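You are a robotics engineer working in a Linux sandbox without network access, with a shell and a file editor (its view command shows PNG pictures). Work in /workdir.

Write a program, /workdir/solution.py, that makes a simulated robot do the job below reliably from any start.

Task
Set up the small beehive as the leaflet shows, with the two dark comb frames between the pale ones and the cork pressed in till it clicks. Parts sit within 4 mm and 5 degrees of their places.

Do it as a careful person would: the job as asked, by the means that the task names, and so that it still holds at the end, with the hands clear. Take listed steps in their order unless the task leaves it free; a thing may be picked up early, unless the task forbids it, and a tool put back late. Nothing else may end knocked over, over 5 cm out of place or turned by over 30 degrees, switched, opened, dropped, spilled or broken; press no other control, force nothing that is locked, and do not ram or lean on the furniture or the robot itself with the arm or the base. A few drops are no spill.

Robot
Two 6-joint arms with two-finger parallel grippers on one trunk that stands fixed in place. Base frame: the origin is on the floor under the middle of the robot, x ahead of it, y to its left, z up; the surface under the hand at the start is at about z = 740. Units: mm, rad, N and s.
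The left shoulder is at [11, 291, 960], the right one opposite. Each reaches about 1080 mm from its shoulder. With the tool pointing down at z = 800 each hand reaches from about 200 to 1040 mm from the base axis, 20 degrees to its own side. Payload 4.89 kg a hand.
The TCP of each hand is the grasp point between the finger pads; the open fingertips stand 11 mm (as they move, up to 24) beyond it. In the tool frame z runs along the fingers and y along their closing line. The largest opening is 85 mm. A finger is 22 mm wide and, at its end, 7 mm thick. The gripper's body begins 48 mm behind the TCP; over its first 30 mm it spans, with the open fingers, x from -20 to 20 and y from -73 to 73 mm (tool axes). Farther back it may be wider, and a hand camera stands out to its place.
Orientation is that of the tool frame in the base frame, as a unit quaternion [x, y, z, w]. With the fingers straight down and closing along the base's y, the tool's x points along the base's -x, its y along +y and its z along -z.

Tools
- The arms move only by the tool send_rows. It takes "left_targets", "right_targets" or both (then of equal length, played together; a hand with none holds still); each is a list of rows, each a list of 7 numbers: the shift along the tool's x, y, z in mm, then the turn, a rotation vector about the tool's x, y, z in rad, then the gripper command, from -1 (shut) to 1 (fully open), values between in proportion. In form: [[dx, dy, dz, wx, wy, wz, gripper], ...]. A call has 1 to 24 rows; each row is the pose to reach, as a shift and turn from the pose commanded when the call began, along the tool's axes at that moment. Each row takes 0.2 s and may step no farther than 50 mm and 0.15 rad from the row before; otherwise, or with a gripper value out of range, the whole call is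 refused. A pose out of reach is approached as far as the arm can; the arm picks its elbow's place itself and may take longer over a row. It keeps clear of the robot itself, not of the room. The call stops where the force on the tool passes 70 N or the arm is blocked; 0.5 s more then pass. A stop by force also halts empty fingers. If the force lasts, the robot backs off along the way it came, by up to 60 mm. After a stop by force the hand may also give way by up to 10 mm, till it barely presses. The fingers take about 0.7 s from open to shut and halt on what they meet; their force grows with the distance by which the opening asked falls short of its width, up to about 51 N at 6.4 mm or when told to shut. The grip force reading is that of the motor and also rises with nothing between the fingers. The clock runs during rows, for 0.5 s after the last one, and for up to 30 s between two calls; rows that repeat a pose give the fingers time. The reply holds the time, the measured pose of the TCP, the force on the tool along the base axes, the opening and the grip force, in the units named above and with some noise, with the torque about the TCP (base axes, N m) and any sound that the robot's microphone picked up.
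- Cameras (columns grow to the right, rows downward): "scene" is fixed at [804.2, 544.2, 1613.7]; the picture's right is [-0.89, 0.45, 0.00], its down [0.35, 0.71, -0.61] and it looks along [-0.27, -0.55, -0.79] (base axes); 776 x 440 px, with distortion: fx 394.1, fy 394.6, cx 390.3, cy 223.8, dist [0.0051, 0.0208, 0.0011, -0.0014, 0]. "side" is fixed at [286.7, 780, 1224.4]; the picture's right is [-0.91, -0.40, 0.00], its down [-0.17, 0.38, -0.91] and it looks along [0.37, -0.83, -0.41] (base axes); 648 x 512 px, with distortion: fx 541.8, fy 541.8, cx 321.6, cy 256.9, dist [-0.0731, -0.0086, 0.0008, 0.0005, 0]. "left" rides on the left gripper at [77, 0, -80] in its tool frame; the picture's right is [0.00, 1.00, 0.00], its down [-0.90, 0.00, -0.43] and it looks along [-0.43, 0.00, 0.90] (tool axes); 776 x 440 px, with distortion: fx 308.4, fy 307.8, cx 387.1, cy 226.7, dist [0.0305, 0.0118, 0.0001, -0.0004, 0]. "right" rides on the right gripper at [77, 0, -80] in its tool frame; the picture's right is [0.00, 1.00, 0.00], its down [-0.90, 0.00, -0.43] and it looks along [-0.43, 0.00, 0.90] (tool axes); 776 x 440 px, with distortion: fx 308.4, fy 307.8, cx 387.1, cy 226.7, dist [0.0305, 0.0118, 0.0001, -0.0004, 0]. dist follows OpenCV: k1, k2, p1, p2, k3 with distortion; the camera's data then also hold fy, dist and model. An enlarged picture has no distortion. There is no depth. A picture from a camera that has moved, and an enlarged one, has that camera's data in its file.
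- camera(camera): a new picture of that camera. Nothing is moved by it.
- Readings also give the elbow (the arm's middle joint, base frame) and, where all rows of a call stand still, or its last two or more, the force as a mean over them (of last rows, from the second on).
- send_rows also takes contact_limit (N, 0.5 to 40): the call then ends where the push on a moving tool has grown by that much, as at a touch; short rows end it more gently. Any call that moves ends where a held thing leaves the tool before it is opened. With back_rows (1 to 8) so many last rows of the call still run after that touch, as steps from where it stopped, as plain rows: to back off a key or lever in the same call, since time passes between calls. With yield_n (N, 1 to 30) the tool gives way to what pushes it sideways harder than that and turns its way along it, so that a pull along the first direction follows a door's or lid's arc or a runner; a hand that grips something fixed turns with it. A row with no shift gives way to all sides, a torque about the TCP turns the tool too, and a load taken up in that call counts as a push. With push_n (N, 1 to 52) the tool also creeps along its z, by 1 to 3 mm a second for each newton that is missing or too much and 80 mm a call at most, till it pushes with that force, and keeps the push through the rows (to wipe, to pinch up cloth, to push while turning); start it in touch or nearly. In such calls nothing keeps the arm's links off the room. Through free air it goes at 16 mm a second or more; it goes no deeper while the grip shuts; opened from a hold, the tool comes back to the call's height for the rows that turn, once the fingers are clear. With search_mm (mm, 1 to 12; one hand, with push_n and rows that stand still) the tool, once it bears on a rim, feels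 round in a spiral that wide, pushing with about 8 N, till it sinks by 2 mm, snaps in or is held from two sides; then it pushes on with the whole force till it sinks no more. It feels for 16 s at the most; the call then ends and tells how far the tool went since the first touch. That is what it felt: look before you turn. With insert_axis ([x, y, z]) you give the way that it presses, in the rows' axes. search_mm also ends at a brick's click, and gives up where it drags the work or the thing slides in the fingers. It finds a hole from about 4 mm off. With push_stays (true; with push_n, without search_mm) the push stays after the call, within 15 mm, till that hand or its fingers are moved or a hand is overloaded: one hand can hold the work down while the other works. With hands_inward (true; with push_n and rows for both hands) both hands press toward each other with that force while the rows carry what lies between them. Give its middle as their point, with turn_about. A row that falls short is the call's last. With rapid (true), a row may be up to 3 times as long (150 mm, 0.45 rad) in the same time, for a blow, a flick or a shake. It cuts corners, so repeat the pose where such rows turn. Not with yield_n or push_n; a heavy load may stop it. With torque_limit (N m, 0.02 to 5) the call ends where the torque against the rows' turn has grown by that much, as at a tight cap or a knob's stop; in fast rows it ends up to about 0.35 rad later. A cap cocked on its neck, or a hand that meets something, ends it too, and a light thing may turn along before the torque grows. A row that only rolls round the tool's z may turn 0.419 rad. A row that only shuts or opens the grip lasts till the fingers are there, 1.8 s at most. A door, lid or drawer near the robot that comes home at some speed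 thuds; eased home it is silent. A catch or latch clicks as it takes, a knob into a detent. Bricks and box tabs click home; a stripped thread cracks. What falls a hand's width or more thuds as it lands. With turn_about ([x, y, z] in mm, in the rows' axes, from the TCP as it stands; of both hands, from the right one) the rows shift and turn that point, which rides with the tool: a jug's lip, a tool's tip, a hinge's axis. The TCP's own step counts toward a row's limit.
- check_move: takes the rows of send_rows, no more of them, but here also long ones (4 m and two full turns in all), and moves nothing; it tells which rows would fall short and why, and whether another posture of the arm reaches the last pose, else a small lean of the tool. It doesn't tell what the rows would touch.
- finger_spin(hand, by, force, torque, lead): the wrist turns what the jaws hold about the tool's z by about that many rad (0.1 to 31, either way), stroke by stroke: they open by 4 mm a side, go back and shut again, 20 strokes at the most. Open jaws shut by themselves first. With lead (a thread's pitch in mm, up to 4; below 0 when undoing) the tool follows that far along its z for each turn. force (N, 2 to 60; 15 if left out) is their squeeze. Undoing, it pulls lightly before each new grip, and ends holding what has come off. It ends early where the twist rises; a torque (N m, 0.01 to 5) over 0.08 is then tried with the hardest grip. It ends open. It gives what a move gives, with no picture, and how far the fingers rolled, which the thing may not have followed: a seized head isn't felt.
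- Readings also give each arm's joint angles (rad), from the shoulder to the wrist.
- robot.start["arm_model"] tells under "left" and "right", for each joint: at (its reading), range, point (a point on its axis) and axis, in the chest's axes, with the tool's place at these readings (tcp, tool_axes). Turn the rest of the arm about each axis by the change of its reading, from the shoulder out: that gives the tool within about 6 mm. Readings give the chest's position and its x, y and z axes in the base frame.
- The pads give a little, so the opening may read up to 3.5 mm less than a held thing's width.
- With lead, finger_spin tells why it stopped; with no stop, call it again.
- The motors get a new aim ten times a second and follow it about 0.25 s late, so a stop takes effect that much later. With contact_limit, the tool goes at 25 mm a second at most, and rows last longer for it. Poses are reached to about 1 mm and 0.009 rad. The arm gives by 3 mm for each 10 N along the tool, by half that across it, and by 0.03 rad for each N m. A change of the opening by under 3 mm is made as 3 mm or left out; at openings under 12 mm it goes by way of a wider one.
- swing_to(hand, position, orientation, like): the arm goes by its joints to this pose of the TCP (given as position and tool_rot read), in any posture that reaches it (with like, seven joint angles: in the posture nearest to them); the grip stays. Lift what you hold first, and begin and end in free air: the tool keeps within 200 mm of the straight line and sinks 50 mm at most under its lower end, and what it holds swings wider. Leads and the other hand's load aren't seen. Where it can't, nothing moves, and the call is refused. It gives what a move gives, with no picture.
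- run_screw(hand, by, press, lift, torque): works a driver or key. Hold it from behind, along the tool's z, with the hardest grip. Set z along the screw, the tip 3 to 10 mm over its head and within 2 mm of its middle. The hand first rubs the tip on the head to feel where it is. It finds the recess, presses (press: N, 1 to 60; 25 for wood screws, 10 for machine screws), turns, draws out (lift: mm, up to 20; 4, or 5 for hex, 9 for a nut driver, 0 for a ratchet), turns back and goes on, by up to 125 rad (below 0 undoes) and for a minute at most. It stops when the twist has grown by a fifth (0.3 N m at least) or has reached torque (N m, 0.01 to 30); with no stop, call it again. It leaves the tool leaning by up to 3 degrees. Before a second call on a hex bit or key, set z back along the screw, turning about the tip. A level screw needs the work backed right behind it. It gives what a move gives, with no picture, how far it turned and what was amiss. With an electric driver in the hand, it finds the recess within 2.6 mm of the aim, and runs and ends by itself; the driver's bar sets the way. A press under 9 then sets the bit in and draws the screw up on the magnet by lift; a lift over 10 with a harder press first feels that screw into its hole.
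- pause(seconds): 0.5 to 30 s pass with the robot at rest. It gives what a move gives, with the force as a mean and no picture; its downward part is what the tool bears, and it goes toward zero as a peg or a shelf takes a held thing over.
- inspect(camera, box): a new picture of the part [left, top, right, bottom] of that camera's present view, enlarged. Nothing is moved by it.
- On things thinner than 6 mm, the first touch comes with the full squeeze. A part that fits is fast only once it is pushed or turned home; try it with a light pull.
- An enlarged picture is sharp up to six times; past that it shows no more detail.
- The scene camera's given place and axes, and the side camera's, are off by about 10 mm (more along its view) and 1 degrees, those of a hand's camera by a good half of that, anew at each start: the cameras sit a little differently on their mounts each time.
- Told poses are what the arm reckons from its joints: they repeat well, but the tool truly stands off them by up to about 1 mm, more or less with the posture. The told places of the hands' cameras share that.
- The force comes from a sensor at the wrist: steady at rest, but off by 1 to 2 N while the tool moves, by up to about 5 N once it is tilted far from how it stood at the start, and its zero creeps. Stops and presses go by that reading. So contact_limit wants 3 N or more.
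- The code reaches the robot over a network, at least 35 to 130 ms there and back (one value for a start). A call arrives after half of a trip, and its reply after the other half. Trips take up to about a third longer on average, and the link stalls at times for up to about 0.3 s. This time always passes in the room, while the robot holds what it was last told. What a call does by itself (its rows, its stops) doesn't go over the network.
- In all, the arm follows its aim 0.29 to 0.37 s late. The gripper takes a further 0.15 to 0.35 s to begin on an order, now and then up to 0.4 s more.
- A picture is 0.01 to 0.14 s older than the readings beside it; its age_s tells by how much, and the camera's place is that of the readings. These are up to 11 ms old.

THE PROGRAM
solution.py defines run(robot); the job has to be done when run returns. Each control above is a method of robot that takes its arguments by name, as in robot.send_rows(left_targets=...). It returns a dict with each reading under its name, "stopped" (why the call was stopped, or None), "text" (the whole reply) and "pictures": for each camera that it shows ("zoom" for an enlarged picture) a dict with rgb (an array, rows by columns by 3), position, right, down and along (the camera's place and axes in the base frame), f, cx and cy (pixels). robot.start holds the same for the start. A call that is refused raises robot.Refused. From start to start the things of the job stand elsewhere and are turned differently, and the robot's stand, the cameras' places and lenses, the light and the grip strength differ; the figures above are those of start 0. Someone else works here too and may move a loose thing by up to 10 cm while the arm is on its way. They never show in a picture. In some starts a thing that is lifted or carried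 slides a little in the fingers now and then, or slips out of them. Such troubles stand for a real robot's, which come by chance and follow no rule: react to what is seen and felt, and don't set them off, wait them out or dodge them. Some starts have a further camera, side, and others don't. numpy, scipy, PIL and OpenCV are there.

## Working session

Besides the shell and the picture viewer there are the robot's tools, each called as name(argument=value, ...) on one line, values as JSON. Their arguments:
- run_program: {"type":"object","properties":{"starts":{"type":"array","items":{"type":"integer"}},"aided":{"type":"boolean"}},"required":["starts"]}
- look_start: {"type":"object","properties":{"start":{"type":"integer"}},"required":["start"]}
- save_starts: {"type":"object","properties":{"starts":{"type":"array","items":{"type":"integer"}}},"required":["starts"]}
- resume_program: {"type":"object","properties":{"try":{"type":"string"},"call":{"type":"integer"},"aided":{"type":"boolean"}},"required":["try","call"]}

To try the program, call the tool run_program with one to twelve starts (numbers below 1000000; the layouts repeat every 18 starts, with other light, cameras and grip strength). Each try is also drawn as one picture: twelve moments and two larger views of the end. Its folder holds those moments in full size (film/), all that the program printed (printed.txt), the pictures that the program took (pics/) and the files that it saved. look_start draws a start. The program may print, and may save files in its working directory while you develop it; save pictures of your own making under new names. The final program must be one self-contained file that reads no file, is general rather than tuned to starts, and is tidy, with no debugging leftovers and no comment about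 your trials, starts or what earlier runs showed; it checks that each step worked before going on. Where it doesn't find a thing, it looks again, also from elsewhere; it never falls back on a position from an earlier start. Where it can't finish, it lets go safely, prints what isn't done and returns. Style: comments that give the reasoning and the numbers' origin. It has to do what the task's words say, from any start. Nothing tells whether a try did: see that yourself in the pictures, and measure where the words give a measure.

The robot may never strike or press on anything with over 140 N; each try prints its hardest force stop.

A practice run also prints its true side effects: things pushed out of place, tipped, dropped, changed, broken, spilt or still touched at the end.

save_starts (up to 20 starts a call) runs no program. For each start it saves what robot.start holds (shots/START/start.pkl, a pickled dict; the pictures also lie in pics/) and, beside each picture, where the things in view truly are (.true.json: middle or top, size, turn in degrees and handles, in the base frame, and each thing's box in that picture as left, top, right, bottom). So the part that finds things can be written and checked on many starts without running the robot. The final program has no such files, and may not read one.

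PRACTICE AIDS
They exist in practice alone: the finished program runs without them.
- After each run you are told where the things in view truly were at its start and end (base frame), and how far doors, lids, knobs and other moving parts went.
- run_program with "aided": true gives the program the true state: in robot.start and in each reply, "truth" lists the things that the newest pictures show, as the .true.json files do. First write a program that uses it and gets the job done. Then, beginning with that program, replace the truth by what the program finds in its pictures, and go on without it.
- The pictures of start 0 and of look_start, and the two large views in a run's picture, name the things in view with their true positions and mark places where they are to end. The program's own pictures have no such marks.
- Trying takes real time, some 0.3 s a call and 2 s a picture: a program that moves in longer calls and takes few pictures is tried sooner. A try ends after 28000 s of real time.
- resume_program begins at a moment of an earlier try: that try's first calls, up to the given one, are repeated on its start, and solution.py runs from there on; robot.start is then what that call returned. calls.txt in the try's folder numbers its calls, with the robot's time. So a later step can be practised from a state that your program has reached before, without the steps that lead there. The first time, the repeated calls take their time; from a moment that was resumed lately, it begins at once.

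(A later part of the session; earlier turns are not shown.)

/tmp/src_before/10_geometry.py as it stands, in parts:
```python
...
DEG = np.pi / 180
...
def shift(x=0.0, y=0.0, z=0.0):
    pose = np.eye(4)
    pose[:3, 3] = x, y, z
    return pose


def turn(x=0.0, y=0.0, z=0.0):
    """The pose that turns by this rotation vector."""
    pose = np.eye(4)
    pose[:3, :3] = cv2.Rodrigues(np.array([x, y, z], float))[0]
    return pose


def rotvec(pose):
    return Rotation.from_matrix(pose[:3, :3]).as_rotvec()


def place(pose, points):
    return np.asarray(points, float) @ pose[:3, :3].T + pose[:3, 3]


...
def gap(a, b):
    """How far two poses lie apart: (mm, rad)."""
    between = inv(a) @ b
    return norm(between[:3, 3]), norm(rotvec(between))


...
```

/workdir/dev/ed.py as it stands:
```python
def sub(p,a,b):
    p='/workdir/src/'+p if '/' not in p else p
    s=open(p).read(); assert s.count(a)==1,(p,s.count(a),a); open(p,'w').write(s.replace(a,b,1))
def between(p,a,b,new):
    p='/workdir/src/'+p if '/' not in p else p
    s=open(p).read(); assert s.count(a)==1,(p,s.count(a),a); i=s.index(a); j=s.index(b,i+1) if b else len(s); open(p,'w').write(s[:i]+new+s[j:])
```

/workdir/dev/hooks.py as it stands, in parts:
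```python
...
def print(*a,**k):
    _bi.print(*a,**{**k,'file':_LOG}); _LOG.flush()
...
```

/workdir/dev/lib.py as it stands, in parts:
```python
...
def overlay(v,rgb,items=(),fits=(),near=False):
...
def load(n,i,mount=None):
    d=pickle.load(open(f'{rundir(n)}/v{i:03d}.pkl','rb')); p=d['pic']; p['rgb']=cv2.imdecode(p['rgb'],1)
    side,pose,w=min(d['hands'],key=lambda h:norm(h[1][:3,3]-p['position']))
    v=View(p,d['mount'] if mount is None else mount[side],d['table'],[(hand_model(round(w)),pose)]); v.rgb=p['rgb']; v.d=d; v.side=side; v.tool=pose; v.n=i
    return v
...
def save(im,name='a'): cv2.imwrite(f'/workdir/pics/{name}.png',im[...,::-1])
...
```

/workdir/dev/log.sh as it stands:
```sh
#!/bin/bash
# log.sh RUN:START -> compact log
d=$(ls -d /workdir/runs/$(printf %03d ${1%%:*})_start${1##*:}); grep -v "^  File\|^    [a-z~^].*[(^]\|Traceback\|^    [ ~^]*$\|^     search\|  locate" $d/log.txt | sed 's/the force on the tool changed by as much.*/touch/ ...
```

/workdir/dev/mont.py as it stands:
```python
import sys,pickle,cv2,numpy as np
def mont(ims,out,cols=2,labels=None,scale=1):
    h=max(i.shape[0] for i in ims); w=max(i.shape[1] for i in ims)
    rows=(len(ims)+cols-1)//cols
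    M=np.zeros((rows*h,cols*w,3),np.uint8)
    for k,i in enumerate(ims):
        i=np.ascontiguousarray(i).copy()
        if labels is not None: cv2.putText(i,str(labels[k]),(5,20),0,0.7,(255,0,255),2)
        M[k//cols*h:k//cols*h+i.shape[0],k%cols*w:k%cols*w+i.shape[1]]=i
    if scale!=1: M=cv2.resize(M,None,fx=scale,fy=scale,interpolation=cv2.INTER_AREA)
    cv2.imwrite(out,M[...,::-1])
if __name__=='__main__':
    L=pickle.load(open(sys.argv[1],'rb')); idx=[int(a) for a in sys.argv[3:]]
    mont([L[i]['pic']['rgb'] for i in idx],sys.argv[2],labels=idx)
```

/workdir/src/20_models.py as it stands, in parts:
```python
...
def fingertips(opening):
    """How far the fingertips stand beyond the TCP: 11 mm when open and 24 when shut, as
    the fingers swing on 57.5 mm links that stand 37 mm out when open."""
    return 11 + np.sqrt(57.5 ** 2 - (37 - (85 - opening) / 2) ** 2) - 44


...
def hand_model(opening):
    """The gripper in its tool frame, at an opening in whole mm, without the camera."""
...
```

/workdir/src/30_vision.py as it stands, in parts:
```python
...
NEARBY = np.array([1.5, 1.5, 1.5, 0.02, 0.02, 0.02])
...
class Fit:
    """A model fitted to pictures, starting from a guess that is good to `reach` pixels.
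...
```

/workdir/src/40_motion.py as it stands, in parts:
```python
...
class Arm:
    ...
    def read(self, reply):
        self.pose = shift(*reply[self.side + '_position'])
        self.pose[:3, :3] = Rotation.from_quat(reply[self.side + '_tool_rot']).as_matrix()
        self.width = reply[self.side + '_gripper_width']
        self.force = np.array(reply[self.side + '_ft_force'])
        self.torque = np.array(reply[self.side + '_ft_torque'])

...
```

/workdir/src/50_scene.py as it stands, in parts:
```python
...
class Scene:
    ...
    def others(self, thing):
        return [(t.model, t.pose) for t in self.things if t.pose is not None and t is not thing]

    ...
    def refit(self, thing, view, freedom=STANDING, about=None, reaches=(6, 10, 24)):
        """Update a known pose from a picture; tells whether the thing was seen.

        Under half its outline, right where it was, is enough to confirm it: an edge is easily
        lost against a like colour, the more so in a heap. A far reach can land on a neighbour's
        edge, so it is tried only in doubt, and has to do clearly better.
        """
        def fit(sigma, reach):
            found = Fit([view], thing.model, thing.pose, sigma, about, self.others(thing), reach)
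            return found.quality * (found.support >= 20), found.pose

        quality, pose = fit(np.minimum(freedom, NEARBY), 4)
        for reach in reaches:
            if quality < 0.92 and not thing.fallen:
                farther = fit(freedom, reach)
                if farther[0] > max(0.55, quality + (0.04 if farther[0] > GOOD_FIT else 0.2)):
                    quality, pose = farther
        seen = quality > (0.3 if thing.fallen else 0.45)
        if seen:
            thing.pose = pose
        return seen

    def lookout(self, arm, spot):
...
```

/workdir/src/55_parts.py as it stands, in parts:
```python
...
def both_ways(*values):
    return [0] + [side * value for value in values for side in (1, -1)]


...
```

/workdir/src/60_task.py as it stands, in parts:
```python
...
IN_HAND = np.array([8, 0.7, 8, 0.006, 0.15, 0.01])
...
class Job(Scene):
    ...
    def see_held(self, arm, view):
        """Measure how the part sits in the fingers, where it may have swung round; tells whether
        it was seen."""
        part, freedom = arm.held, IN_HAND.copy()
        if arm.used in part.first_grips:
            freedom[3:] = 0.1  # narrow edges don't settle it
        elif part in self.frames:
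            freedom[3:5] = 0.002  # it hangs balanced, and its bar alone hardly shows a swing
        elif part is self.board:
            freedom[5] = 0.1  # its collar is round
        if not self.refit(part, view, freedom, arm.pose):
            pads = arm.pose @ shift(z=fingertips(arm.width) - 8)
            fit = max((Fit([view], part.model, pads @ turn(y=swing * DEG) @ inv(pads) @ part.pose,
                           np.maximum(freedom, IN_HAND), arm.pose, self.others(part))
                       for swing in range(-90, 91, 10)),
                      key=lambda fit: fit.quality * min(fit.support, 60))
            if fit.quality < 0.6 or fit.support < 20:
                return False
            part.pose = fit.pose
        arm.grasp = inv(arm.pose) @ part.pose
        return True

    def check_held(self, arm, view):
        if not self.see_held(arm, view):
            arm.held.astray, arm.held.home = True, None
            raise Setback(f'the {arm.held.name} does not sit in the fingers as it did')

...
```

```bash
cd /workdir && dev/log.sh 30:2 170 | tail -120
```

```text
     v66 BOX q0.94 n80 c0.63 moved 1.7mm 0.1deg (658.0,23.4,739.7 h3.4 t-0.1,-0.4)
     v67 DARK_FRAME q0.80 n70 c0.55 moved 0.4mm 0.0deg (650.1,24.2,786.8 h-176.6 t-0.4,-0.3)
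     v67 DARK_FRAME q0.80 n70 c0.55 moved 0.4mm 0.1deg (650.1,24.1,786.9 h-176.6 t-0.4,-0.3)
     v67 DARK_FRAME q0.78 n69 c0.54 moved 0.4mm 0.1deg (650.1,24.2,786.8 h-176.6 t-0.4,-0.3)
     v67 DARK_FRAME q0.80 n70 c0.55 moved 0.3mm 0.1deg (650.1,24.1,786.8 h-176.6 t-0.4,-0.3)
     grasp [ -6.29   0.16 110.62] axis tilt [ 5.54 -0.19] width 21.9  vs seat [ 0.52 -1.23 27.14] [ 0.35 -0.12  0.08]
     v67 BOX q0.92 n79 c0.63 moved 1.7mm 0.1deg (657.8,25.1,739.7 h3.4 t-0.1,-0.5)
     #447 left {'cl': 5} rows 19 asked [-1.77  0.09 30.97] at [650.3, 20.4, 895.6] F [0.5, -1.2, 0.7] T [0.08, -0.01, -0.04] w 21.9 STOP stopped in row 5 (left hand): tou
[447 t895] line_up left 27.0 [ 0 -1]
     v68 DARK_FRAME q0.80 n70 c0.55 moved 0.1mm 0.0deg (650.2,24.4,786.4 h-176.6 t-0.3,-0.3)
     v68 DARK_FRAME q0.80 n70 c0.55 moved 0.1mm 0.0deg (650.2,24.4,786.4 h-176.6 t-0.3,-0.3)
     v68 DARK_FRAME q0.80 n70 c0.55 moved 0.1mm 0.0deg (650.2,24.4,786.4 h-176.6 t-0.3,-0.3)
     v68 DARK_FRAME q0.80 n70 c0.55 moved 0.1mm 0.0deg (650.2,24.4,786.4 h-176.6 t-0.3,-0.3)
     grasp [ -6.18   0.26 110.64] axis tilt [ 5.57 -0.19] width 21.9  vs seat [ 0.25  0.26 26.7 ] [ 0.21 -0.18  0.01]
     v68 BOX q0.95 n81 c0.64 moved 0.4mm 0.1deg (658.0,25.4,739.6 h3.4 t-0.0,-0.5)
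     #450 left {'cl': 5} rows 19 asked [-3.2   0.12 30.85] at [649.9, 20.1, 895.3] F [-0.4, -1.6, 0.3] T [0.18, -0.09, -0.03] w 21.9 STOP stopped in row 5 (left hand): to
[450 t898] line_up left 27.0 [1 0]
     v69 DARK_FRAME q0.83 n72 c0.56 moved 0.4mm 0.0deg (650.7,24.3,786.3 h-176.6 t-0.3,-0.3)
     v69 DARK_FRAME q0.83 n72 c0.56 moved 0.4mm 0.0deg (650.7,24.3,786.3 h-176.6 t-0.3,-0.3)
     v69 DARK_FRAME q0.83 n72 c0.56 moved 0.4mm 0.0deg (650.7,24.3,786.4 h-176.6 t-0.3,-0.3)
     v69 DARK_FRAME q0.83 n72 c0.56 moved 0.4mm 0.0deg (650.7,24.3,786.4 h-176.6 t-0.3,-0.3)
     grasp [ -6.49   0.14 110.53] axis tilt [ 5.59 -0.19] width 21.9  vs seat [-0.07  0.71 26.79] [ 0.26 -0.26 -0.04]
     v69 BOX q0.95 n82 c0.65 moved 0.1mm 0.1deg (657.9,25.3,739.7 h3.4 t-0.0,-0.6)
     #453 left {'cl': 5} rows 19 asked [-2.75  0.14 30.76] at [651.2, 20.1, 895.1] F [-0.5, -1.7, -0.1] T [0.2, -0.09, -0.02] w 21.9 STOP stopped in row 4 (left hand): to
[453 t901] line_up left 27.0 [-1  0]
     v70 DARK_FRAME q0.80 n69 c0.54 moved 0.3mm 0.1deg (650.3,23.7,786.9 h-176.4 t-0.8,-1.0)
     v70 DARK_FRAME q0.80 n69 c0.54 moved 0.6mm 0.1deg (650.3,24.4,786.9 h-176.4 t-0.8,-1.0)
     v70 DARK_FRAME q0.80 n69 c0.54 moved 0.6mm 0.1deg (650.3,24.4,786.9 h-176.4 t-0.8,-1.0)
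     v70 DARK_FRAME q0.80 n69 c0.54 moved 0.5mm 0.1deg (650.3,24.4,786.9 h-176.4 t-0.8,-1.0)
     grasp [ -6.63   0.29 110.28] axis tilt [ 5.58 -0.18] width 21.9  vs seat [ 0.19  1.18 27.21] [0.75 0.31 0.18]
     v70 BOX q0.95 n81 c0.64 moved 0.6mm 0.1deg (657.7,25.8,740.0 h3.6 t-0.1,-0.6)
     #456 left {'cl': 5} rows 19 asked [-2.32 -0.39 30.94] at [648.8, 21.0, 896.0] F [0.8, -0.7, 0.1] T [0.06, -0.02, -0.06] w 21.9 STOP stopped in row 4 (left hand): tou
Setback: the second dark frame catches 26 mm above its seat.
[456 t905] recover second dark frame
[458 t908] go right (653.6,-24.5,1004.0 h-86.4 t-11.1,179.7)
[458 t908] go left (450.0,660.0,1150.0 h120.0 t90.0,-155.9)
[461 t917] check_seated right second dark frame
[462 t917] go right (572.6,-29.1,1002.9 h-86.3 t11.7,-179.6)
     v72 BOX q0.93 n217 c0.89 moved 0.7mm 0.2deg (658.0,26.4,740.0 h3.6 t0.1,-0.5)
     v73 BOX q0.96 n223 c0.92 moved 0.2mm 0.2deg (658.0,26.2,740.0 h3.6 t0.1,-0.2)
     v73 DARK_FRAME q0.00 n0 c0.00 moved 0.0mm 0.0deg (650.9,25.8,760.0 h-176.4 t0.1,-0.2)
[464 t919] put_in left
[464 t919] bring left
[464 t919] go left (650.2,21.4,1012.3 h93.7 t-11.7,179.3)
[464 t919] go right (450.0,-660.0,1150.0 h-120.0 t-90.0,-155.9)
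     v74 DARK_FRAME q0.78 n69 c0.54 moved 1.5mm 0.3deg (651.1,25.4,900.0 h-175.8 t0.1,-0.2)
     v74 DARK_FRAME q0.79 n70 c0.55 moved 1.5mm 0.3deg (651.1,25.4,899.9 h-175.8 t0.1,-0.2)
     v74 DARK_FRAME q0.79 n70 c0.55 moved 1.5mm 0.3deg (651.1,25.4,899.9 h-175.8 t0.1,-0.2)
     v74 DARK_FRAME q0.77 n67 c0.52 moved 3.8mm 0.3deg (651.3,22.7,900.0 h-175.8 t0.1,-0.2)
     grasp [ -7.57   0.3  111.42] axis tilt [ 5.54 -0.21] width 21.9  vs seat [ -0.72   0.21 140.02] [-0.   -0.09  0.59]
     v74 BOX q0.93 n100 c0.79 moved 0.8mm 0.2deg (657.2,26.1,739.8 h3.8 t-0.1,-0.2)
[467 t928] go left (649.7,22.7,1013.4 h93.6 t11.3,-179.4)
[468 t930] lower left 112.0 27.0
[468 t930] line_up left 112.0 [0 0]
     v75 DARK_FRAME q0.78 n69 c0.54 moved 1.1mm 0.1deg (650.7,26.9,871.3 h-176.3 t-0.2,-0.5)
     v75 DARK_FRAME q0.79 n70 c0.55 moved 1.1mm 0.1deg (650.7,26.9,871.4 h-176.3 t-0.2,-0.5)
     v75 DARK_FRAME q0.79 n69 c0.54 moved 2.2mm 0.1deg (650.9,23.6,871.4 h-176.3 t-0.2,-0.5)
     v75 DARK_FRAME q0.79 n69 c0.54 moved 2.2mm 0.1deg (650.9,23.6,871.4 h-176.3 t-0.2,-0.5)
     grasp [ -6.54   0.32 111.76] axis tilt [ 5.46 -0.21] width 21.9  vs seat [ -0.9   -1.05 111.55] [ 0.13  0.28 -0.04]
     v75 BOX q0.93 n100 c0.79 moved 0.4mm 0.1deg (657.0,26.3,739.6 h3.8 t-0.1,-0.1)
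     #471 left {'cl': 5} rows 24 asked [-8.09 -0.02 77.58] at [650.2, 23.3, 950.7] F [-0.4, -0.9, 0.2] T [0.09, -0.07, -0.01] w 21.9 STOP stopped in row 14 (left hand): t
[471 t935] line_up left 112.0 [0 0]
     v76 DARK_FRAME q0.71 n63 c0.49 moved 0.9mm 0.1deg (648.9,25.9,872.5 h-176.2 t-0.2,0.3)
     v76 DARK_FRAME q0.76 n68 c0.53 moved 1.2mm 0.1deg (648.9,26.2,872.8 h-176.3 t-0.2,0.3)
     v76 DARK_FRAME q0.79 n67 c0.52 moved 3.1mm 0.1deg (649.1,22.8,872.8 h-176.3 t-0.2,0.3)
     v76 DARK_FRAME q0.79 n67 c0.52 moved 3.1mm 0.1deg (649.1,22.8,872.8 h-176.3 t-0.2,0.3)
     grasp [ -5.91  -0.03 110.76] axis tilt [ 5.36 -0.2 ] width 21.9  vs seat [  0.84  -0.16 113.16] [ 0.06 -0.4  -0.06]
     v76 BOX q0.94 n101 c0.80 moved 0.4mm 0.0deg (657.1,26.0,739.9 h3.8 t-0.1,-0.1)
     #474 left {'cl': 5} rows 24 asked [-7.92  0.75 77.59] at [650.6, 22.1, 950.3] F [-0.5, -0.6, -0.1] T [0.08, -0.1, -0.01] w 21.9 STOP stopped in row 15 (left hand): t
[474 t941] line_up left 112.0 [0 1]
     v77 DARK_FRAME q0.75 n67 c0.52 moved 0.5mm 0.2deg (650.2,26.8,872.1 h-176.2 t0.1,-0.4)
     v77 DARK_FRAME q0.76 n68 c0.53 moved 0.4mm 0.2deg (650.2,26.8,872.1 h-176.2 t0.1,-0.4)
     v77 DARK_FRAME q0.76 n68 c0.53 moved 0.5mm 0.2deg (650.2,26.8,872.1 h-176.2 t0.1,-0.4)
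     v77 DARK_FRAME q0.76 n68 c0.53 moved 0.5mm 0.2deg (650.2,26.8,872.1 h-176.2 t0.1,-0.4)
     grasp [ -5.59   0.08 111.07] axis tilt [ 5.23 -0.21] width 21.9  vs seat [ -0.46  -0.97 112.24] [-0.21  0.27  0.02]
     v77 BOX q0.93 n100 c0.79 moved 0.3mm 0.0deg (656.9,26.1,739.6 h3.8 t-0.1,-0.1)
     #477 left {'cl': 5} rows 24 asked [-7.14 -0.02 77.67] at [649.7, 21.9, 948.9] F [0.2, -0.5, -0.8] T [0.05, 0.01, 0.0] w 21.9 STOP stopped in row 15 (left hand): touc
[477 t946] line_up left 112.0 [ 0 -1]
     v78 DARK_FRAME q0.70 n62 c0.48 moved 0.9mm 0.2deg (650.2,25.1,873.3 h-176.3 t-0.2,-0.1)
     v78 DARK_FRAME q0.57 n61 c0.48 moved 3.3mm 0.2deg (650.3,26.2,869.4 h-176.4 t-0.3,-0.1)
     v78 DARK_FRAME q0.63 n67 c0.52 moved 3.5mm 0.2deg (650.3,26.2,869.3 h-176.4 t-0.3,-0.1)
     v78 DARK_FRAME q0.52 n56 c0.44 moved 2.9mm 0.2deg (650.3,26.2,870.0 h-176.3 t-0.2,-0.1)
     grasp [ -5.27   0.44 110.27] axis tilt [ 5.1 -0.2] width 21.9  vs seat [ -0.48   0.87 113.7 ] [ 0.04 -0.01 -0.04]
     v78 BOX q0.94 n101 c0.80 moved 0.2mm 0.0deg (657.1,26.2,739.6 h3.8 t-0.1,-0.1)
     #480 left {'cl': 5} rows 24 asked [-7.1   0.1  77.68] at [650.4, 21.0, 949.1] F [-0.5, -1.3, -0.2] T [0.16, -0.05, -0.02] w 21.9 STOP stopped in row 15 (left hand): 
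[480 t951] line_up left 112.0 [1 0]
     v79 DARK_FRAME q0.72 n64 c0.50 moved 1.0mm 0.2deg (649.9,26.6,872.1 h-176.2 t0.2,0.1)
     v79 DARK_FRAME q0.64 n68 c0.53 moved 3.6mm 0.1deg (650.0,26.7,868.2 h-176.4 t0.0,0.1)
     v79 DARK_FRAME q0.73 n66 c0.52 moved 3.6mm 0.1deg (650.0,26.7,868.2 h-176.4 t0.0,0.1)
     v79 DARK_FRAME q0.64 n68 c0.53 moved 3.6mm 0.1deg (650.0,26.7,868.2 h-176.4 t0.0,0.1)
     grasp [ -4.38   0.17 109.91] axis tilt [ 4.95 -0.2 ] width 21.9  vs seat [ -0.05  -0.66 112.51] [-0.26 -0.15 -0.02]
     v79 BOX q0.94 n101 c0.80 moved 0.3mm 0.0deg (657.0,26.2,739.9 h3.8 t-0.1,-0.1)
     #483 left {'cl': 5} rows 24 asked [-7.28  0.69 77.66] at [650.5, 21.1, 948.5] F [-0.2, -0.7, -0.1] T [0.12, 0.0, -0.01] w 21.9 STOP stopped in row 14 (left hand): to
[483 t957] line_up left 112.0 [-1  0]
     v80 DARK_FRAME q0.69 n61 c0.48 moved 0.5mm 0.1deg (649.5,26.5,872.3 h-176.2 t0.1,-0.2)
     v80 DARK_FRAME q0.70 n62 c0.48 moved 0.7mm 0.2deg (649.6,26.6,872.2 h-176.1 t0.1,-0.2)
     v80 DARK_FRAME q0.64 n68 c0.53 moved 4.3mm 0.1deg (649.7,26.8,868.1 h-176.4 t-0.1,-0.2)
     v80 DARK_FRAME q0.92 n98 c0.77 moved 7.4mm 0.3deg (649.1,33.4,871.2 h-176.1 t0.1,-0.2)
     grasp [  2.77   0.56 111.62] axis tilt [ 4.76 -0.21] width 21.9  vs seat [  0.26  -7.44 111.35] [-0.21  0.13  0.17]
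     v80 BOX q1.00 n101 c0.80 moved 0.4mm 0.1deg (657.2,26.0,739.7 h3.8 t-0.1,-0.1)
     v81 DARK_FRAME q0.95 n101 c0.79 moved 0.5mm 0.3deg (649.0,25.4,871.7 h-176.1 t-0.2,0.1)
     grasp [  3.26   0.48 111.57] axis tilt [ 4.55 -0.19] width 21.9  vs seat [  1.05   0.48 111.97] [ 0.02 -0.27  0.08]
     v81 BOX q1.00 n102 c0.81 moved 0.3mm 0.1deg (657.3,26.2,739.5 h3.8 t-0.1,-0.2)
     #488 left {'cl': 5} rows 24 asked [-6.25  0.25 77.75] at [650.2, 13.9, 905.2] F [-0.2, -0.6, -0.6] T [0.07, -0.04, 0.01] w 21.9   
     #489 left {'cl': 5} rows 5 asked [-0.57 -0.23  7.41] at [649.3, 14.3, 897.1] F [-0.1, -0.5, -0.8] T [0.06, -0.03, -0.01] w 21.9   
   lowered second dark frame 26.6
[489 t968] lower left 27.0 0
[489 t968] line_up left 27.0 [0 0]
     v82 DARK_FRAME q0.98 n106 c0.83 moved 0.4mm 0.2deg (649.9,26.1,786.5 h-176.2 t0.5,-0.2)
     grasp [  3.16   0.08 111.42] axis tilt [ 4.33 -0.17] width 21.9  vs seat [ 0.21 -0.29 27.04] [-0.54  0.09 -0.02]
     v82 BOX q1.00 n86 c0.68 moved 0.3mm 0.1deg (657.0,26.1,739.7 h3.8 t-0.0,-0.3)
     #492 left {'cl': 5} rows 19 asked [-2.12 -0.08 30.8 ] at [650.9, 14.4, 869.8] F [-0.3, -0.3, 0.3] T [0.02, -0.05, -0.02] w 21.9 STOP stopped in row 19 (left hand): t
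   lowered second dark frame -0.8
[494 t978] check_seated left second dark frame
[495 t978] go left (571.0,0.5,979.5 h93.6 t-11.2,179.4)
     v83 BOX q1.00 n116 c0.92 moved 0.2mm 0.1deg (657.2,26.2,739.6 h3.8 t-0.1,-0.2)
     v84 BOX q1.00 n121 c0.96 moved 0.3mm 0.2deg (657.0,26.4,739.7 h3.8 t-0.1,-0.1)
     v84 DARK_FRAME q0.92 n231 c0.83 moved 1.0mm 0.6deg (650.5,26.8,759.5 h-176.2 t0.3,-0.4)
   SEATED second dark frame 0.92 231 0.7
[499 t983] go left (450.0,660.0,1150.0 h120.0 t90.0,-155.9)
```

```bash
cd /workdir && cat dev/lib.py && ls runs | tail -32 | tr '\n' ' ' && du -sh runs && df -h . | tail -1 && time python3 dev/holds.py | tail -30
```

```text
import sys,pickle,json,time,glob
sys.path.insert(0,'/workdir/dev')
for f in sorted(glob.glob('/workdir/src/*.py')): exec(compile(open(f).read(),f,'exec'))
from mont import mont
np.set_printoptions(precision=2,suppress=True,linewidth=200)
def overlay(v,rgb,items=(),fits=(),near=False):
    im=rgb.copy()
    for m,T in items:
        idx,_=m.visible(place(inv(T),v.eye))
        for u in v.project(place(T,m.points[idx])):
            if abs(u).max()<5000: cv2.circle(im,(int(round(u[0])),int(round(u[1]))),1,(255,0,255),-1)
    if near:
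        for m,T in v.near:
            for s in m.solids:
                P=place(T,s.corners)
                if ((P-v.eye)@v.pose[:3,2]).min()>5: cv2.polylines(im,[cv2.convexHull(v.project(P).astype(np.int32))],True,(0,255,255),1)
    for f in fits:
        for e in f.edges:
            if e.view is v:
                for u,r in zip(e.pixels,e.misfit(f.pose)): cv2.circle(im,(int(round(u[0])),int(round(u[1]))),1,(0,255,0) if abs(r)<1.2 else (255,0,0),-1)
    return im
PAL={'blue':(0,0,255),'red':(255,0,0),'green':(0,255,0),'yellow':(255,255,0),'wood':(230,170,110),'brown':(120,50,0),'white':(255,255,255)}
def labels(v):
    im=np.zeros(v.lab.shape,np.uint8)+60
    for c,p in PAL.items(): im[v.mask(c)>0]=p
    return im
def truth(s):
    T={}
    for c in ['scene','side','left','right']:
        for t in json.load(open(f'/workdir/shots/{s}/pics/000_{c}.true.json'))['things']: T[(t['name'],tuple(t['centre']))]=t
    return list(T.values())
def shot(s,h):
    st=pickle.load(open(f'/workdir/shots/{s}/start.pkl','rb'))
    p=dict(st['pictures'][h]); K=np.array([[p['f'],0,p['cx']],[0,p['fy'],p['cy']],[0,0,1]]); K2=K.copy(); K2[1,1]=p['f']
    p['rgb']=cv2.undistort(p['rgb'],K,np.array(p['dist']),None,K2)
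    T=shift(*st[h+'_position']); T[:3,:3]=Rotation.from_quat(st[h+'_tool_rot']).as_matrix()
    return View(p,np.eye(4),table_colour(p['rgb']),[(hand_model(85),T)]),p['rgb']
def rundir(n):
    a,*b=str(n).split(':'); return glob.glob(f'/workdir/runs/{int(a):03d}_start'+(b[0] if b else '*'))[0]
def load(n,i,mount=None):
    d=pickle.load(open(f'{rundir(n)}/v{i:03d}.pkl','rb')); p=d['pic']; p['rgb']=cv2.imdecode(p['rgb'],1)
    side,pose,w=min(d['hands'],key=lambda h:norm(h[1][:3,3]-p['position']))
    v=View(p,d['mount'] if mount is None else mount[side],d['table'],[(hand_model(round(w)),pose)]); v.rgb=p['rgb']; v.d=d; v.side=side; v.tool=pose; v.n=i
    return v
def ps(T):
    w=rotvec(T@turn(z=-heading(T)))/DEG
    return f'({T[0,3]:.1f},{T[1,3]:.1f},{T[2,3]:.1f} h{heading(T)/DEG:.1f} t{w[0]:.1f},{w[1]:.1f})'
class FakeRobot:
    start=pickle.load(open('/workdir/shots/0/start.pkl','rb'))
def zoom(v,model,pose,box,k=4,pts=True):
    l,t,r,b=box; im=cv2.resize(v.rgb[t:b,l:r],None,fx=k,fy=k,interpolation=cv2.INTER_CUBIC)
    im=(255*(im/255.)**0.7).astype(np.uint8)
    if pts:
        idx,_=model.visible(place(inv(pose),v.eye))
        for u in v.project(place(pose,model.points[idx])):
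            if abs(u).max()<5000: cv2.circle(im,(int(round((u[0]-l+.5)*k-.5)),int(round((u[1]-t+.5)*k-.5))),1,(255,0,255),-1)
    return im
def save(im,name='a'): cv2.imwrite(f'/workdir/pics/{name}.png',im[...,::-1])
def job_at(r,call,view=None):
    S=pickle.load(open(f'{rundir(r)}/state{call:03d}.pkl','rb')); J=Job(FakeRobot)
    for t in J.things: vars(t).update(S['things'][t.name]); t.model=t.fallen_model if t.name in S.get('fallen',()) else t.usual_model
    J.table=Solid(S['table']) if S.get('table') is not None else table_top([load(r,i) for i in range(10)])
    for a,d in zip(J.arms,S['arms']):
        vars(a).update(d); a.held=next((t for t in J.things if t.name==d['held']),None)
        a.used=(a.held.grips+a.held.odd_grips+list(a.held.first_grips))[d['used']] if a.held else None
        v=load(r,0); a.view=v; a.camera=inv(v.tool)@v.told; a.pose=a.aim=J.lookout(a,PARKING)
        if a.held: a.pose=a.aim=a.held.pose@inv(a.grasp); a.width=a.held_width
    return J
018_start15 018_start4 018_start8 019_start13 019_start15 019_start3 019_start9 020_start31 020_start33 020_start34 020_start35 021_start35 022_start1 022_start15 022_start5 023_start0 024_start1 025_start100 025_start101 025_start102 025_start103 026_start102 027_start102 028_start104 028_start105 028_start106 028_start107 029_start2 029_start3 029_start4 029_start6 030_start2 5.3G	runs
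/dev/vda        252G  6.8G   75G   9% /
016:22 second pale (-1,1|0) (-1,6|0) (-1,4|0) (-1,5|0) (-1,5|0)
016:25 crown board (-1,-0|0) (0,-1|0) (-0,-1|0) (0,-2|3) (-0,-1|-3)
016:25 cork (1,2|0) (0,2|0) (-0,2|0) (-0,2|-1)
016:26 crown board (-0,1|0) (0,0|0) (-0,0|0) (0,0|2) (-1,0|-3)
016:27 first pale  (-3,2|0) (-3,2|0) (-2,2|0) (-3,2|-1) (-2,2|-1)
016:28 first pale  (1,5|0)
019:13 second pale (-3,1|0)
019:9 second pale (-3,2|0)
019:9 first dark  (3,-7|-1) (3,-7|0) (3,-7|0) (2,-6|-1)
019:9 gate (-2,2|0) (0,1|0) (0,1|0)
020:31 cork (-0,1|0) (-0,2|0) (-0,1|0)
020:33 first pale  (1,1|0) (0,7|0) (1,6|0) (1,7|0)
022:1 cork (-1,2|-6) (-0,1|-1) (-1,1|-3) (-1,1|-5)
022:15 crown board (0,-0|0) (-0,-1|0) (-1,-0|0) (0,-0|3) (-0,-0|-3)
022:15 cork (0,-0|-8) (1,-0|-5) (-0,0|-6)
029:2 first pale  (-0,3|0)
029:2 first dark  (1,5|0) (0,8|0) (-0,8|0) (-0,8|0)
029:4 first pale  (-0,4|-1) (0,11|0) (-1,11|0)
029:4 second pale (-2,3|-1) (-1,3|0) (-0,2|0) (-1,3|0)
029:4 first dark  (-0,-0|0) (1,-0|0) (1,-0|0) (1,-0|0) (1,-0|1) (0,-1|0) (1,-0|0)
029:4 first dark  (-2,4|-1) (-1,4|0) (-2,4|0) (-1,4|1)
029:6 second pale (-3,1|-2) (-3,2|1) (-3,1|1) (-3,1|1) (-3,1|1)
029:6 first dark  (-1,-1|-1) (-1,5|-1) (-1,5|0) (-1,5|0) (-0,6|0)
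029:6 second dark (-1,-0|3) (-1,-1|1) (-0,-0|0) (-1,-0|1) (-1,-0|1)
030:2 second dark (6,-3|6) (6,-3|5) (6,-3|5) (6,-3|5) (6,-3|5) (6,-3|5) (6,-3|4)
030:2 second dark (5,-0|4) (6,-1|4) (6,-0|4) (6,-1|2) (5,-0|3) (6,-0|2) (6,0|2)
030:2 second dark (5,6|3) (4,6|3) (5,6|3) (4,6|3) (4,6|2) (4,6|2) (4,6|3)
030:2 second dark (3,13|1) (4,13|1) (4,13|0) (4,13|0) (4,13|0) (4,13|-2) (5,13|-2)
030:2 second dark (4,13|-2) (4,13|-2) (5,13|-3) (5,12|-3) (5,13|-3) (5,13|-3) (6,13|-4)
030:2 second dark (6,13|-5) (5,13|-4) (5,12|-4) (6,13|-5) (7,12|-4) (7,13|-4) (7,12|-4)
real	0m4.139s
user	0m2.084s
sys	0m0.721s
```

```bash
cd /workdir && cat > dev/_e.py <<'EOF'
exec(open('/workdir/dev/ed.py').read())
sub('src/50_scene.py','''        """Update a known pose from a picture; tells whether the thing was seen.
''','''        """Update a known pose from a picture; gives the fit's quality, or 0 if it wasn't seen.
''')
sub('src/50_scene.py','''        seen = quality > (0.3 if thing.fallen else 0.45)
        if seen:
            thing.pose = pose
        return seen
''','''        if quality <= (0.3 if thing.fallen else 0.45):
            return 0
        thing.pose = pose
        return quality
''')
between('src/60_task.py','''        if not self.refit(part, view, freedom, arm.pose):
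            pads''','''    def check_held''','''        quality = self.refit(part, view, freedom, arm.pose)
        # So near the camera, a slide of 8 mm is already beyond a fit's reach.
        changes = [shift(x=slide) for slide in both_ways(6, 12, 18)] if quality < 0.88 else []
        changes += [] if quality else [turn(y=swing * DEG) for swing in range(-90, 91, 10)]
        pads = arm.pose @ shift(z=fingertips(arm.width) - 8)
        fit = max((Fit([view], part.model, pads @ change @ inv(pads) @ part.pose,
                       np.maximum(freedom, IN_HAND), arm.pose, self.others(part)) for change in changes),
                  key=lambda fit: fit.quality * min(fit.support, 60), default=None)
        if fit and fit.quality > max(0.6, quality + 0.1) and fit.support >= 20:
            part.pose, quality = fit.pose, fit.quality
        arm.grasp = inv(arm.pose) @ part.pose
        return quality > 0

''')
EOF
python3 dev/_e.py
cat > dev/t_held2.py <<'EOF'
exec(open('/workdir/dev/lib.py').read())
holds=[h for h in pickle.load(open('/workdir/dev/holds.pkl','rb')) if sys.argv[1] in h['name'] and int(h['run'][:3])>=16 and (h['run']!='030:2')]
holds=holds[::int(sys.argv[3]) if len(sys.argv)>3 else 1]
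J=Job(FakeRobot); arm=J.arms[0]; N={t.name:t for t in J.things}
V=eval(sys.argv[2]); R={k:[] for k in V}; t0=time.time(); n=0
for h in holds:
    part=N[h['name']]; G={k:shift(x=k[0],z=k[1])@turn(y=k[2]*DEG)@h['grasp'] for k in V}
    for j,(i,c,tilt,lean) in enumerate(h['views'][:4]):
        v=load(h['run'],i); arm.pose=v.tool; v.near=[(hand_model(max(0,round(w)-2)),p) for _,p,w in v.d['hands']]
        arm.width=part.grips[0].width; arm.held=part; arm.used=part.grips[0]
        for nm,T in v.d['poses'].items(): N[nm].pose=T
        for k in V:
            part.pose=v.tool@G[k]; ok=J.see_held(arm,v); G[k]=inv(v.tool)@part.pose; n+=1
            if j>=1: R[k].append([*(place(G[k],part.model.middle)-c),rotvec(G[k]@inv(h['nominal']))[1]/DEG,ok,h['run'],i])
print('s per call',(time.time()-t0)/n)
for k,r in R.items():
    E=np.array([x[:4] for x in r],float); med=np.median(E,0); A=abs(E-med)
    print(k,len(r),'unseen',sum(not x[4] for x in r),'median',med,'p90',np.percentile(A,90,0),'max',A.max(0),'worst x',[r[j][5:] for j in np.argsort(-A[:,0])[:3]])
EOF
time python3 dev/t_held2.py frame "[(0,0,0),(10,0,0),(-10,0,0),(10,0,5),(-10,0,-5),(0,0,5),(0,0,-5)]" 2
```

```text
s per call 0.12562434629361202
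(0, 0, 0) 80 unseen 0 median [0.09 0.02 0.66 0.05] p90 [1.06 1.05 1.45 0.52] max [3.75 2.16 2.69 3.84] worst x [['029:6', 40], ['029:6', 39], ['029:2', 44]]
(10, 0, 0) 80 unseen 0 median [0.28 0.05 0.69 0.05] p90 [1.14 1.21 1.6  0.83] max [4.7  1.71 3.49 2.3 ] worst x [['029:6', 39], ['029:2', 43], ['029:6', 40]]
(-10, 0, 0) 80 unseen 0 median [0.17 0.15 0.7  0.06] p90 [1.65 1.26 1.6  1.13] max [9.49 1.74 3.03 3.88] worst x [['016:20', 30], ['016:20', 31], ['029:2', 43]]
(10, 0, 5) 80 unseen 0 median [0.27 0.07 0.67 0.19] p90 [1.69 1.19 1.67 1.04] max [81.47  1.68  3.04  4.67] worst x [['020:34', 21], ['020:34', 20], ['020:34', 19]]
(-10, 0, -5) 80 unseen 0 median [0.23 0.11 0.68 0.12] p90 [1.41 1.25 1.58 0.92] max [5.03 1.77 3.37 4.8 ] worst x [['029:6', 39], ['029:6', 40], ['029:2', 43]]
(0, 0, 5) 80 unseen 0 median [0.18 0.03 0.68 0.15] p90 [1.07 1.18 1.61 0.84] max [1.9  1.77 4.2  3.33] worst x [['016:27', 14], ['029:3', 27], ['029:4', 76]]
(0, 0, -5) 80 unseen 0 median [0.11 0.07 0.64 0.12] p90 [1.32 1.2  1.74 0.85] max [5.21 1.72 5.81 5.29] worst x [['029:6', 39], ['029:6', 40], ['016:27', 15]]
real	1m49.892s
user	1m49.684s
sys	0m0.492s
```

```bash
cd /workdir && cat > dev/_x.py <<'EOF'
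exec(open('/workdir/dev/lib.py').read())
holds=[h for h in pickle.load(open('/workdir/dev/holds.pkl','rb')) if h['run']=='020:34' and any(v[0]==19 for v in h['views'])]
J=Job(FakeRobot); arm=J.arms[0]; N={t.name:t for t in J.things}
h=holds[0]; part=N[h['name']]; G=shift(x=10)@turn(y=5*DEG)@h['grasp']; ims=[]
for i,c,tilt,lean in h['views'][:4]:
    v=load(h['run'],i); arm.pose=v.tool; v.near=[(hand_model(max(0,round(w)-2)),p) for _,p,w in v.d['hands']]
    arm.width=part.grips[0].width; arm.held=part; arm.used=part.grips[0]
    for nm,T in v.d['poses'].items(): N[nm].pose=T
    part.pose=v.tool@G; ok=J.see_held(arm,v); G=inv(v.tool)@part.pose
    f=Fit([v],part.model,part.pose,NEARBY,None,J.others(part),4)
    print(i,ok,place(G,part.model.middle)-c,rotvec(G@inv(h['nominal']))/DEG,f.quality,f.support,f.cover)
    ims.append(overlay(v,v.rgb,[(part.model,part.pose)],[f]))
save(np.vstack([np.hstack(ims[:2]),np.hstack(ims[2:4])]))
EOF
python3 dev/_x.py
```

```text
18 True [78.46  0.46 -2.43] [-0.01  4.97 -0.04] 0.6774193548387096 42 0.328125
19 True [77.52 -0.18 -1.3 ] [-0.02  4.85 -0.56] 0.6935483870967742 43 0.3359375
20 True [81.19  0.89  0.29] [-0.17  0.51 -0.  ] 0.6935483870967742 43 0.3359375
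21 True [81.74  0.43  0.16] [-0.17  0.52  0.02] 0.71875 46 0.359375
```

View /workdir/pics/a.png

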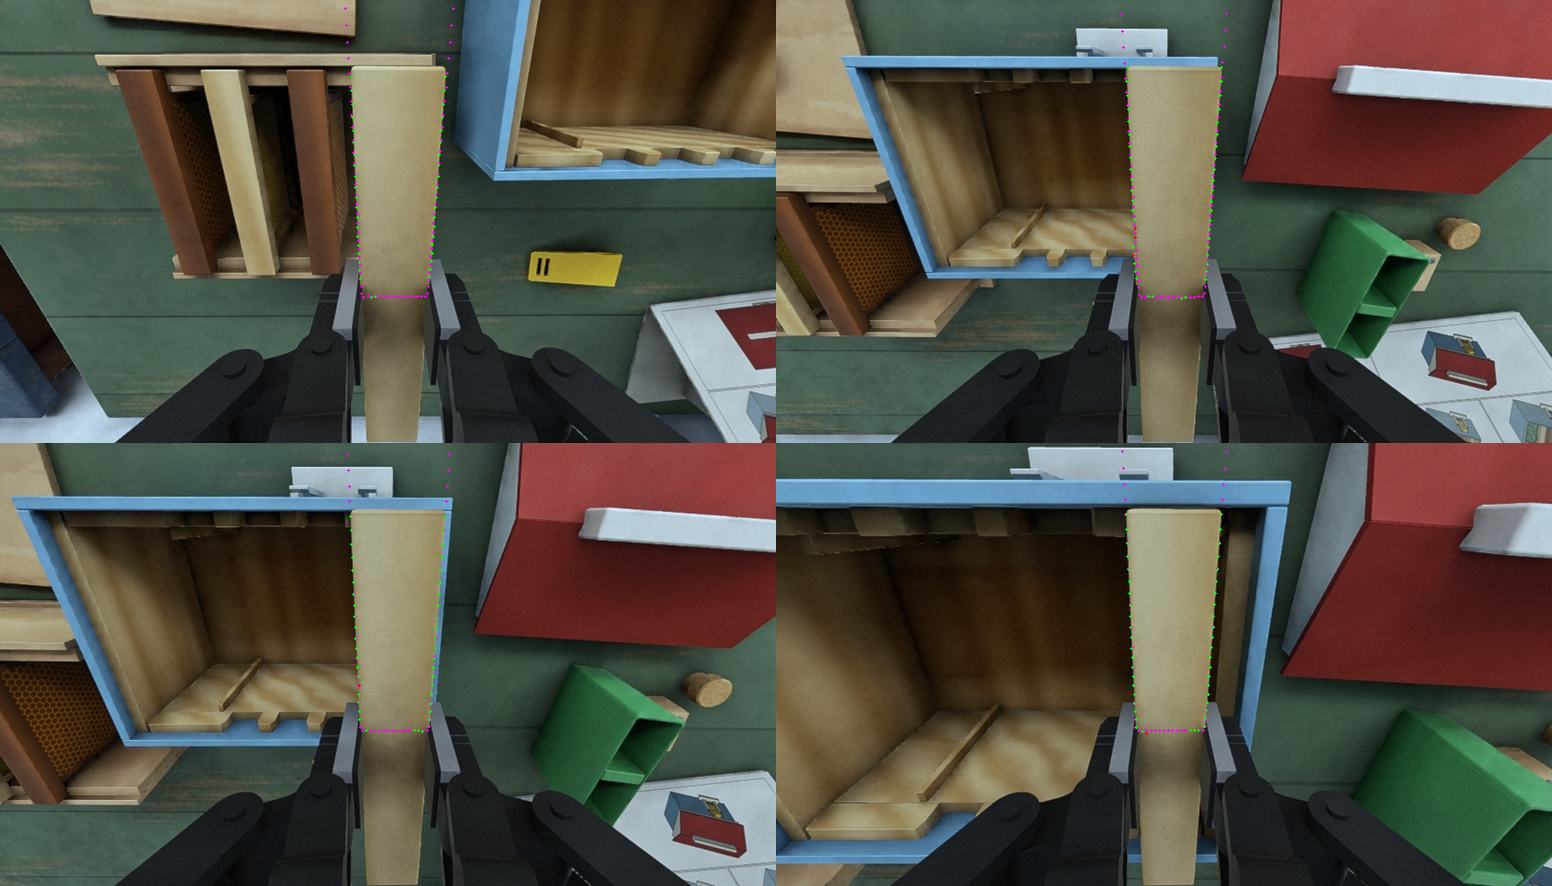

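```bash
cd /workdir && cat > dev/_e.py <<'EOF'
exec(open('/workdir/dev/ed.py').read())
between('src/60_task.py','''        quality = self.refit(part, view, freedom, arm.pose)
''','''    def check_held''','''        pads = arm.pose @ shift(z=fingertips(arm.width) - 8)
        before = inv(pads) @ part.pose
        quality = self.refit(part, view, freedom, arm.pose, reaches=(6, 10))
        # So near the camera, a slide of 5 mm is already beyond a fit's reach.
        changes = [shift(x=slide) for slide in both_ways(6, 12, 18)] if quality < 0.88 else []
        changes += [] if quality else [turn(y=swing * DEG) for swing in range(-90, 91, 10)]
        fits = [Fit([view], part.model, pads @ change @ before, np.maximum(freedom, IN_HAND), arm.pose,
                    self.others(part)) for change in changes]
        fits = [fit for fit in fits if fit.quality > max(0.6, quality + 0.1) and fit.support >= 20
                and gap(pads, fit.pose @ inv(before))[0] < 25]
        if fits:
            part.pose = max(fits, key=lambda fit: fit.quality * min(fit.support, 60)).pose
        arm.grasp = inv(arm.pose) @ part.pose
        return bool(quality or fits)

''')
EOF
python3 dev/_e.py
time python3 dev/t_held2.py frame "[(0,0,0),(10,0,0),(-10,0,0),(10,0,5),(-10,0,-5),(0,7,0),(0,-7,0)]" 2 &
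python3 dev/t_held2.py gate "[(0,0,0),(5,0,0),(-5,0,0),(0,5,0),(0,0,15),(0,0,-15)]" 2; wait
```

```text
s per call 0.10427994419027257
(0, 0, 0) 12 unseen 0 median [ 0.38 -0.03 -0.16  0.17] p90 [0.88 1.32 0.56 0.43] max [0.91 2.25 0.6  0.55] worst x [['020:31', 66], ['020:35', 60], ['016:29', 59]]
(5, 0, 0) 12 unseen 0 median [ 0.35  0.25 -0.11  0.17] p90 [0.85 1.06 0.61 0.42] max [0.99 1.97 0.66 0.55] worst x [['020:31', 66], ['020:35', 60], ['016:29', 59]]
(-5, 0, 0) 12 unseen 0 median [ 0.37  0.07 -0.16  0.16] p90 [0.86 1.22 0.53 0.46] max [0.92 2.15 0.61 0.54] worst x [['020:31', 66], ['020:35', 60], ['016:29', 59]]
(0, 5, 0) 12 unseen 0 median [ 0.46  0.13 -0.06  0.18] p90 [0.98 1.14 0.66 0.52] max [1.19 2.08 1.43 2.65] worst x [['016:20', 58], ['020:35', 60], ['016:29', 59]]
(0, 0, 15) 12 unseen 0 median [ 0.7   0.15 -0.    0.08] p90 [1.09 1.14 1.01 1.39] max [1.23 2.07 1.5  2.39] worst x [['020:35', 60], ['016:29', 59], ['020:35', 61]]
(0, 0, -15) 12 unseen 0 median [0.45 0.14 0.05 0.17] p90 [0.93 1.14 0.7  0.54] max [0.98 2.09 0.96 1.57] worst x [['020:35', 60], ['016:29', 59], ['020:31', 66]]
s per call 0.10007955731334774
(0, 0, 0) 80 unseen 0 median [0.1  0.04 0.7  0.03] p90 [0.98 1.13 1.41 0.5 ] max [3.74 1.72 2.52 1.88] worst x [['029:6', 40], ['029:6', 39], ['029:4', 76]]
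(10, 0, 0) 80 unseen 0 median [0.16 0.13 0.74 0.19] p90 [1.24 1.21 1.56 1.31] max [2.18 1.71 2.85 1.71] worst x [['016:18', 14], ['029:4', 76], ['020:31', 44]]
(-10, 0, 0) 80 unseen 0 median [0.26 0.12 0.67 0.18] p90 [1.68 1.23 1.52 0.92] max [9.58 1.73 3.51 1.79] worst x [['016:20', 30], ['016:20', 31], ['029:3', 27]]
(10, 0, 5) 80 unseen 0 median [0.21 0.11 0.74 0.19] p90 [1.21 1.2  1.56 0.99] max [3.46 1.69 3.11 2.32] worst x [['029:2', 43], ['016:18', 14], ['016:27', 14]]
(-10, 0, -5) 80 unseen 0 median [0.25 0.08 0.7  0.16] p90 [1.51 1.2  1.5  1.13] max [5.   1.8  3.05 3.81] worst x [['029:6', 39], ['029:6', 40], ['029:2', 43]]
(0, 7, 0) 80 unseen 0 median [0.1  0.04 0.69 0.04] p90 [0.98 1.08 1.42 0.67] max [3.73 1.72 2.72 1.61] worst x [['029:6', 40], ['029:6', 39], ['029:4', 76]]
(0, -7, 0) 80 unseen 0 median [0.1  0.06 0.67 0.07] p90 [1.1  1.15 1.53 0.66] max [3.75 1.7  3.48 1.75] worst x [['029:6', 40], ['029:6', 39], ['029:4', 76]]
real	1m27.807s
user	1m27.228s
sys	0m0.559s
```

```bash
cd /workdir && (for p in feeder board; do echo $p; python3 dev/t_held2.py $p "[(0,0,0),(6,0,0),(-6,0,0),(0,7,0),(0,0,10),(0,0,-10)]" 2; done > /tmp/a.txt) & (cd /workdir; for p in cork roof; do echo $p; python3 dev/t_held2.py $p "[(0,0,0),(6,0,0),(-6,0,0),(0,7,0),(0,0,10),(0,0,-10)]" 2; done); wait; cat /tmp/a.txt
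```

```text
cork
s per call 0.17212107004942717
(0, 0, 0) 10 unseen 0 median [ 0.66  0.35 -0.59 -0.43] p90 [0.85 1.21 0.78 0.5 ] max [1.08 1.28 0.81 0.54] worst x [['020:31', 81], ['020:35', 76], ['020:35', 75]]
(6, 0, 0) 10 unseen 0 median [ 0.65  0.34 -0.59 -0.44] p90 [0.85 1.2  0.77 0.51] max [1.07 1.29 0.79 0.53] worst x [['020:31', 81], ['020:35', 76], ['020:35', 75]]
(-6, 0, 0) 10 unseen 0 median [ 0.64  0.33 -0.59 -0.33] p90 [1.38 1.25 0.74 5.98] max [2.04 1.29 0.78 6.26] worst x [['020:31', 81], ['020:31', 82], ['020:35', 76]]
(0, 7, 0) 10 unseen 0 median [ 0.87  0.28 -0.58 -0.72] p90 [1.65 1.19 1.85 5.63] max [1.71 1.35 2.13 5.76] worst x [['016:25', 78], ['016:25', 80], ['016:25', 79]]
(0, 0, 10) 10 unseen 0 median [ 0.89  0.33 -0.6  -0.69] p90 [1.68 1.18 1.9  5.73] max [1.77 1.3  2.03 5.82] worst x [['016:25', 80], ['016:25', 78], ['016:25', 79]]
(0, 0, -10) 10 unseen 0 median [ 0.65  0.34 -0.58 -0.43] p90 [0.84 1.2  0.79 0.52] max [1.08 1.29 0.82 0.54] worst x [['020:31', 81], ['020:35', 76], ['020:35', 75]]
roof
s per call 0.07467217672438849
(0, 0, 0) 6 unseen 0 median [-0.    0.06 -0.92 -0.04] p90 [0.37 0.75 0.71 0.21] max [0.44 0.8  0.72 0.23] worst x [['016:20', 85], ['016:25', 86], ['016:20', 86]]
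(6, 0, 0) 6 unseen 0 median [11.23  0.06 -0.9  -0.04] p90 [11.19  0.74  0.73  0.22] max [11.36  0.78  0.75  0.24] worst x [['020:34', 95], ['020:34', 96], ['016:25', 86]]
(-6, 0, 0) 6 unseen 0 median [ 0.26  0.06 -0.94 -0.04] p90 [10.97  0.75  0.73  0.21] max [11.15  0.81  0.74  0.23] worst x [['016:20', 86], ['016:20', 85], ['020:34', 95]]
(0, 7, 0) 6 unseen 0 median [ 0.    0.07 -0.93 -0.04] p90 [0.38 0.75 0.72 0.2 ] max [0.46 0.8  0.73 0.23] worst x [['016:20', 85], ['016:25', 86], ['016:20', 86]]
(0, 0, 10) 6 unseen 0 median [ 0.05  0.07 -0.88 -0.03] p90 [18.18  0.74  0.72  0.21] max [18.35  0.78  0.75  0.24] worst x [['016:25', 86], ['016:25', 87], ['016:20', 85]]
(0, 0, -10) 6 unseen 0 median [ 0.    0.07 -0.93 -0.04] p90 [0.38 0.75 0.72 0.2 ] max [0.46 0.8  0.73 0.23] worst x [['016:20', 85], ['016:25', 86], ['016:20', 86]]
feeder
s per call 0.12452537980344561
(0, 0, 0) 15 unseen 0 median [-0.19  0.06  0.63  0.21] p90 [0.76 1.13 0.98 0.71] max [0.9  1.26 1.13 0.84] worst x [['020:31', 52], ['020:35', 49], ['020:31', 53]]
(6, 0, 0) 15 unseen 0 median [-0.2   0.06  0.62  0.19] p90 [0.76 1.12 0.96 0.69] max [0.92 1.25 1.24 0.91] worst x [['020:31', 52], ['020:35', 49], ['020:31', 53]]
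(-6, 0, 0) 15 unseen 0 median [-0.19  0.05  0.63  0.21] p90 [0.76 1.13 0.96 0.7 ] max [0.9  1.27 1.04 0.8 ] worst x [['020:31', 52], ['020:35', 49], ['020:31', 53]]
(0, 7, 0) 15 unseen 0 median [-0.19  0.04  0.62  0.19] p90 [0.75 1.11 0.97 0.7 ] max [0.91 1.32 1.06 0.82] worst x [['020:31', 52], ['020:35', 49], ['020:35', 48]]
(0, 0, 10) 15 unseen 0 median [-0.16  0.05  0.63  0.2 ] p90 [0.79 1.11 0.97 0.71] max [0.88 1.32 1.07 0.82] worst x [['020:31', 52], ['020:35', 49], ['020:35', 48]]
(0, 0, -10) 15 unseen 0 median [-0.19 -0.03  0.55  0.19] p90 [0.76 1.1  0.92 0.64] max [0.91 1.38 1.09 0.75] worst x [['020:31', 52], ['020:35', 49], ['020:35', 48]]
board
s per call 0.06852253639336789
(0, 0, 0) 15 unseen 0 median [0.12 0.07 0.31 0.  ] p90 [0.53 0.61 0.39 2.02] max [0.89 0.73 0.46 3.3 ] worst x [['022:5', 66], ['022:15', 67], ['022:5', 65]]
(6, 0, 0) 15 unseen 0 median [0.12 0.07 0.31 0.  ] p90 [0.53 0.61 0.39 2.02] max [0.89 0.73 0.46 3.3 ] worst x [['022:5', 66], ['022:15', 67], ['022:5', 65]]
(-6, 0, 0) 15 unseen 0 median [ 0.12  0.07  0.31 -0.  ] p90 [0.53 0.61 0.39 2.02] max [0.89 0.73 0.46 3.3 ] worst x [['022:5', 66], ['022:15', 67], ['022:5', 65]]
(0, 7, 0) 15 unseen 0 median [0.12 0.07 0.31 0.  ] p90 [0.53 0.62 0.39 2.02] max [0.89 0.73 0.46 3.3 ] worst x [['022:5', 66], ['022:15', 67], ['022:5', 65]]
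(0, 0, 10) 15 unseen 0 median [0.12 0.07 0.31 0.  ] p90 [0.53 0.61 0.39 2.02] max [0.89 0.73 0.46 3.3 ] worst x [['022:5', 66], ['022:15', 67], ['022:5', 65]]
(0, 0, -10) 15 unseen 0 median [0.12 0.07 0.31 0.  ] p90 [0.53 0.61 0.39 2.02] max [0.89 0.74 0.46 3.3 ] worst x [['022:5', 66], ['022:15', 67], ['022:5', 65]]
```

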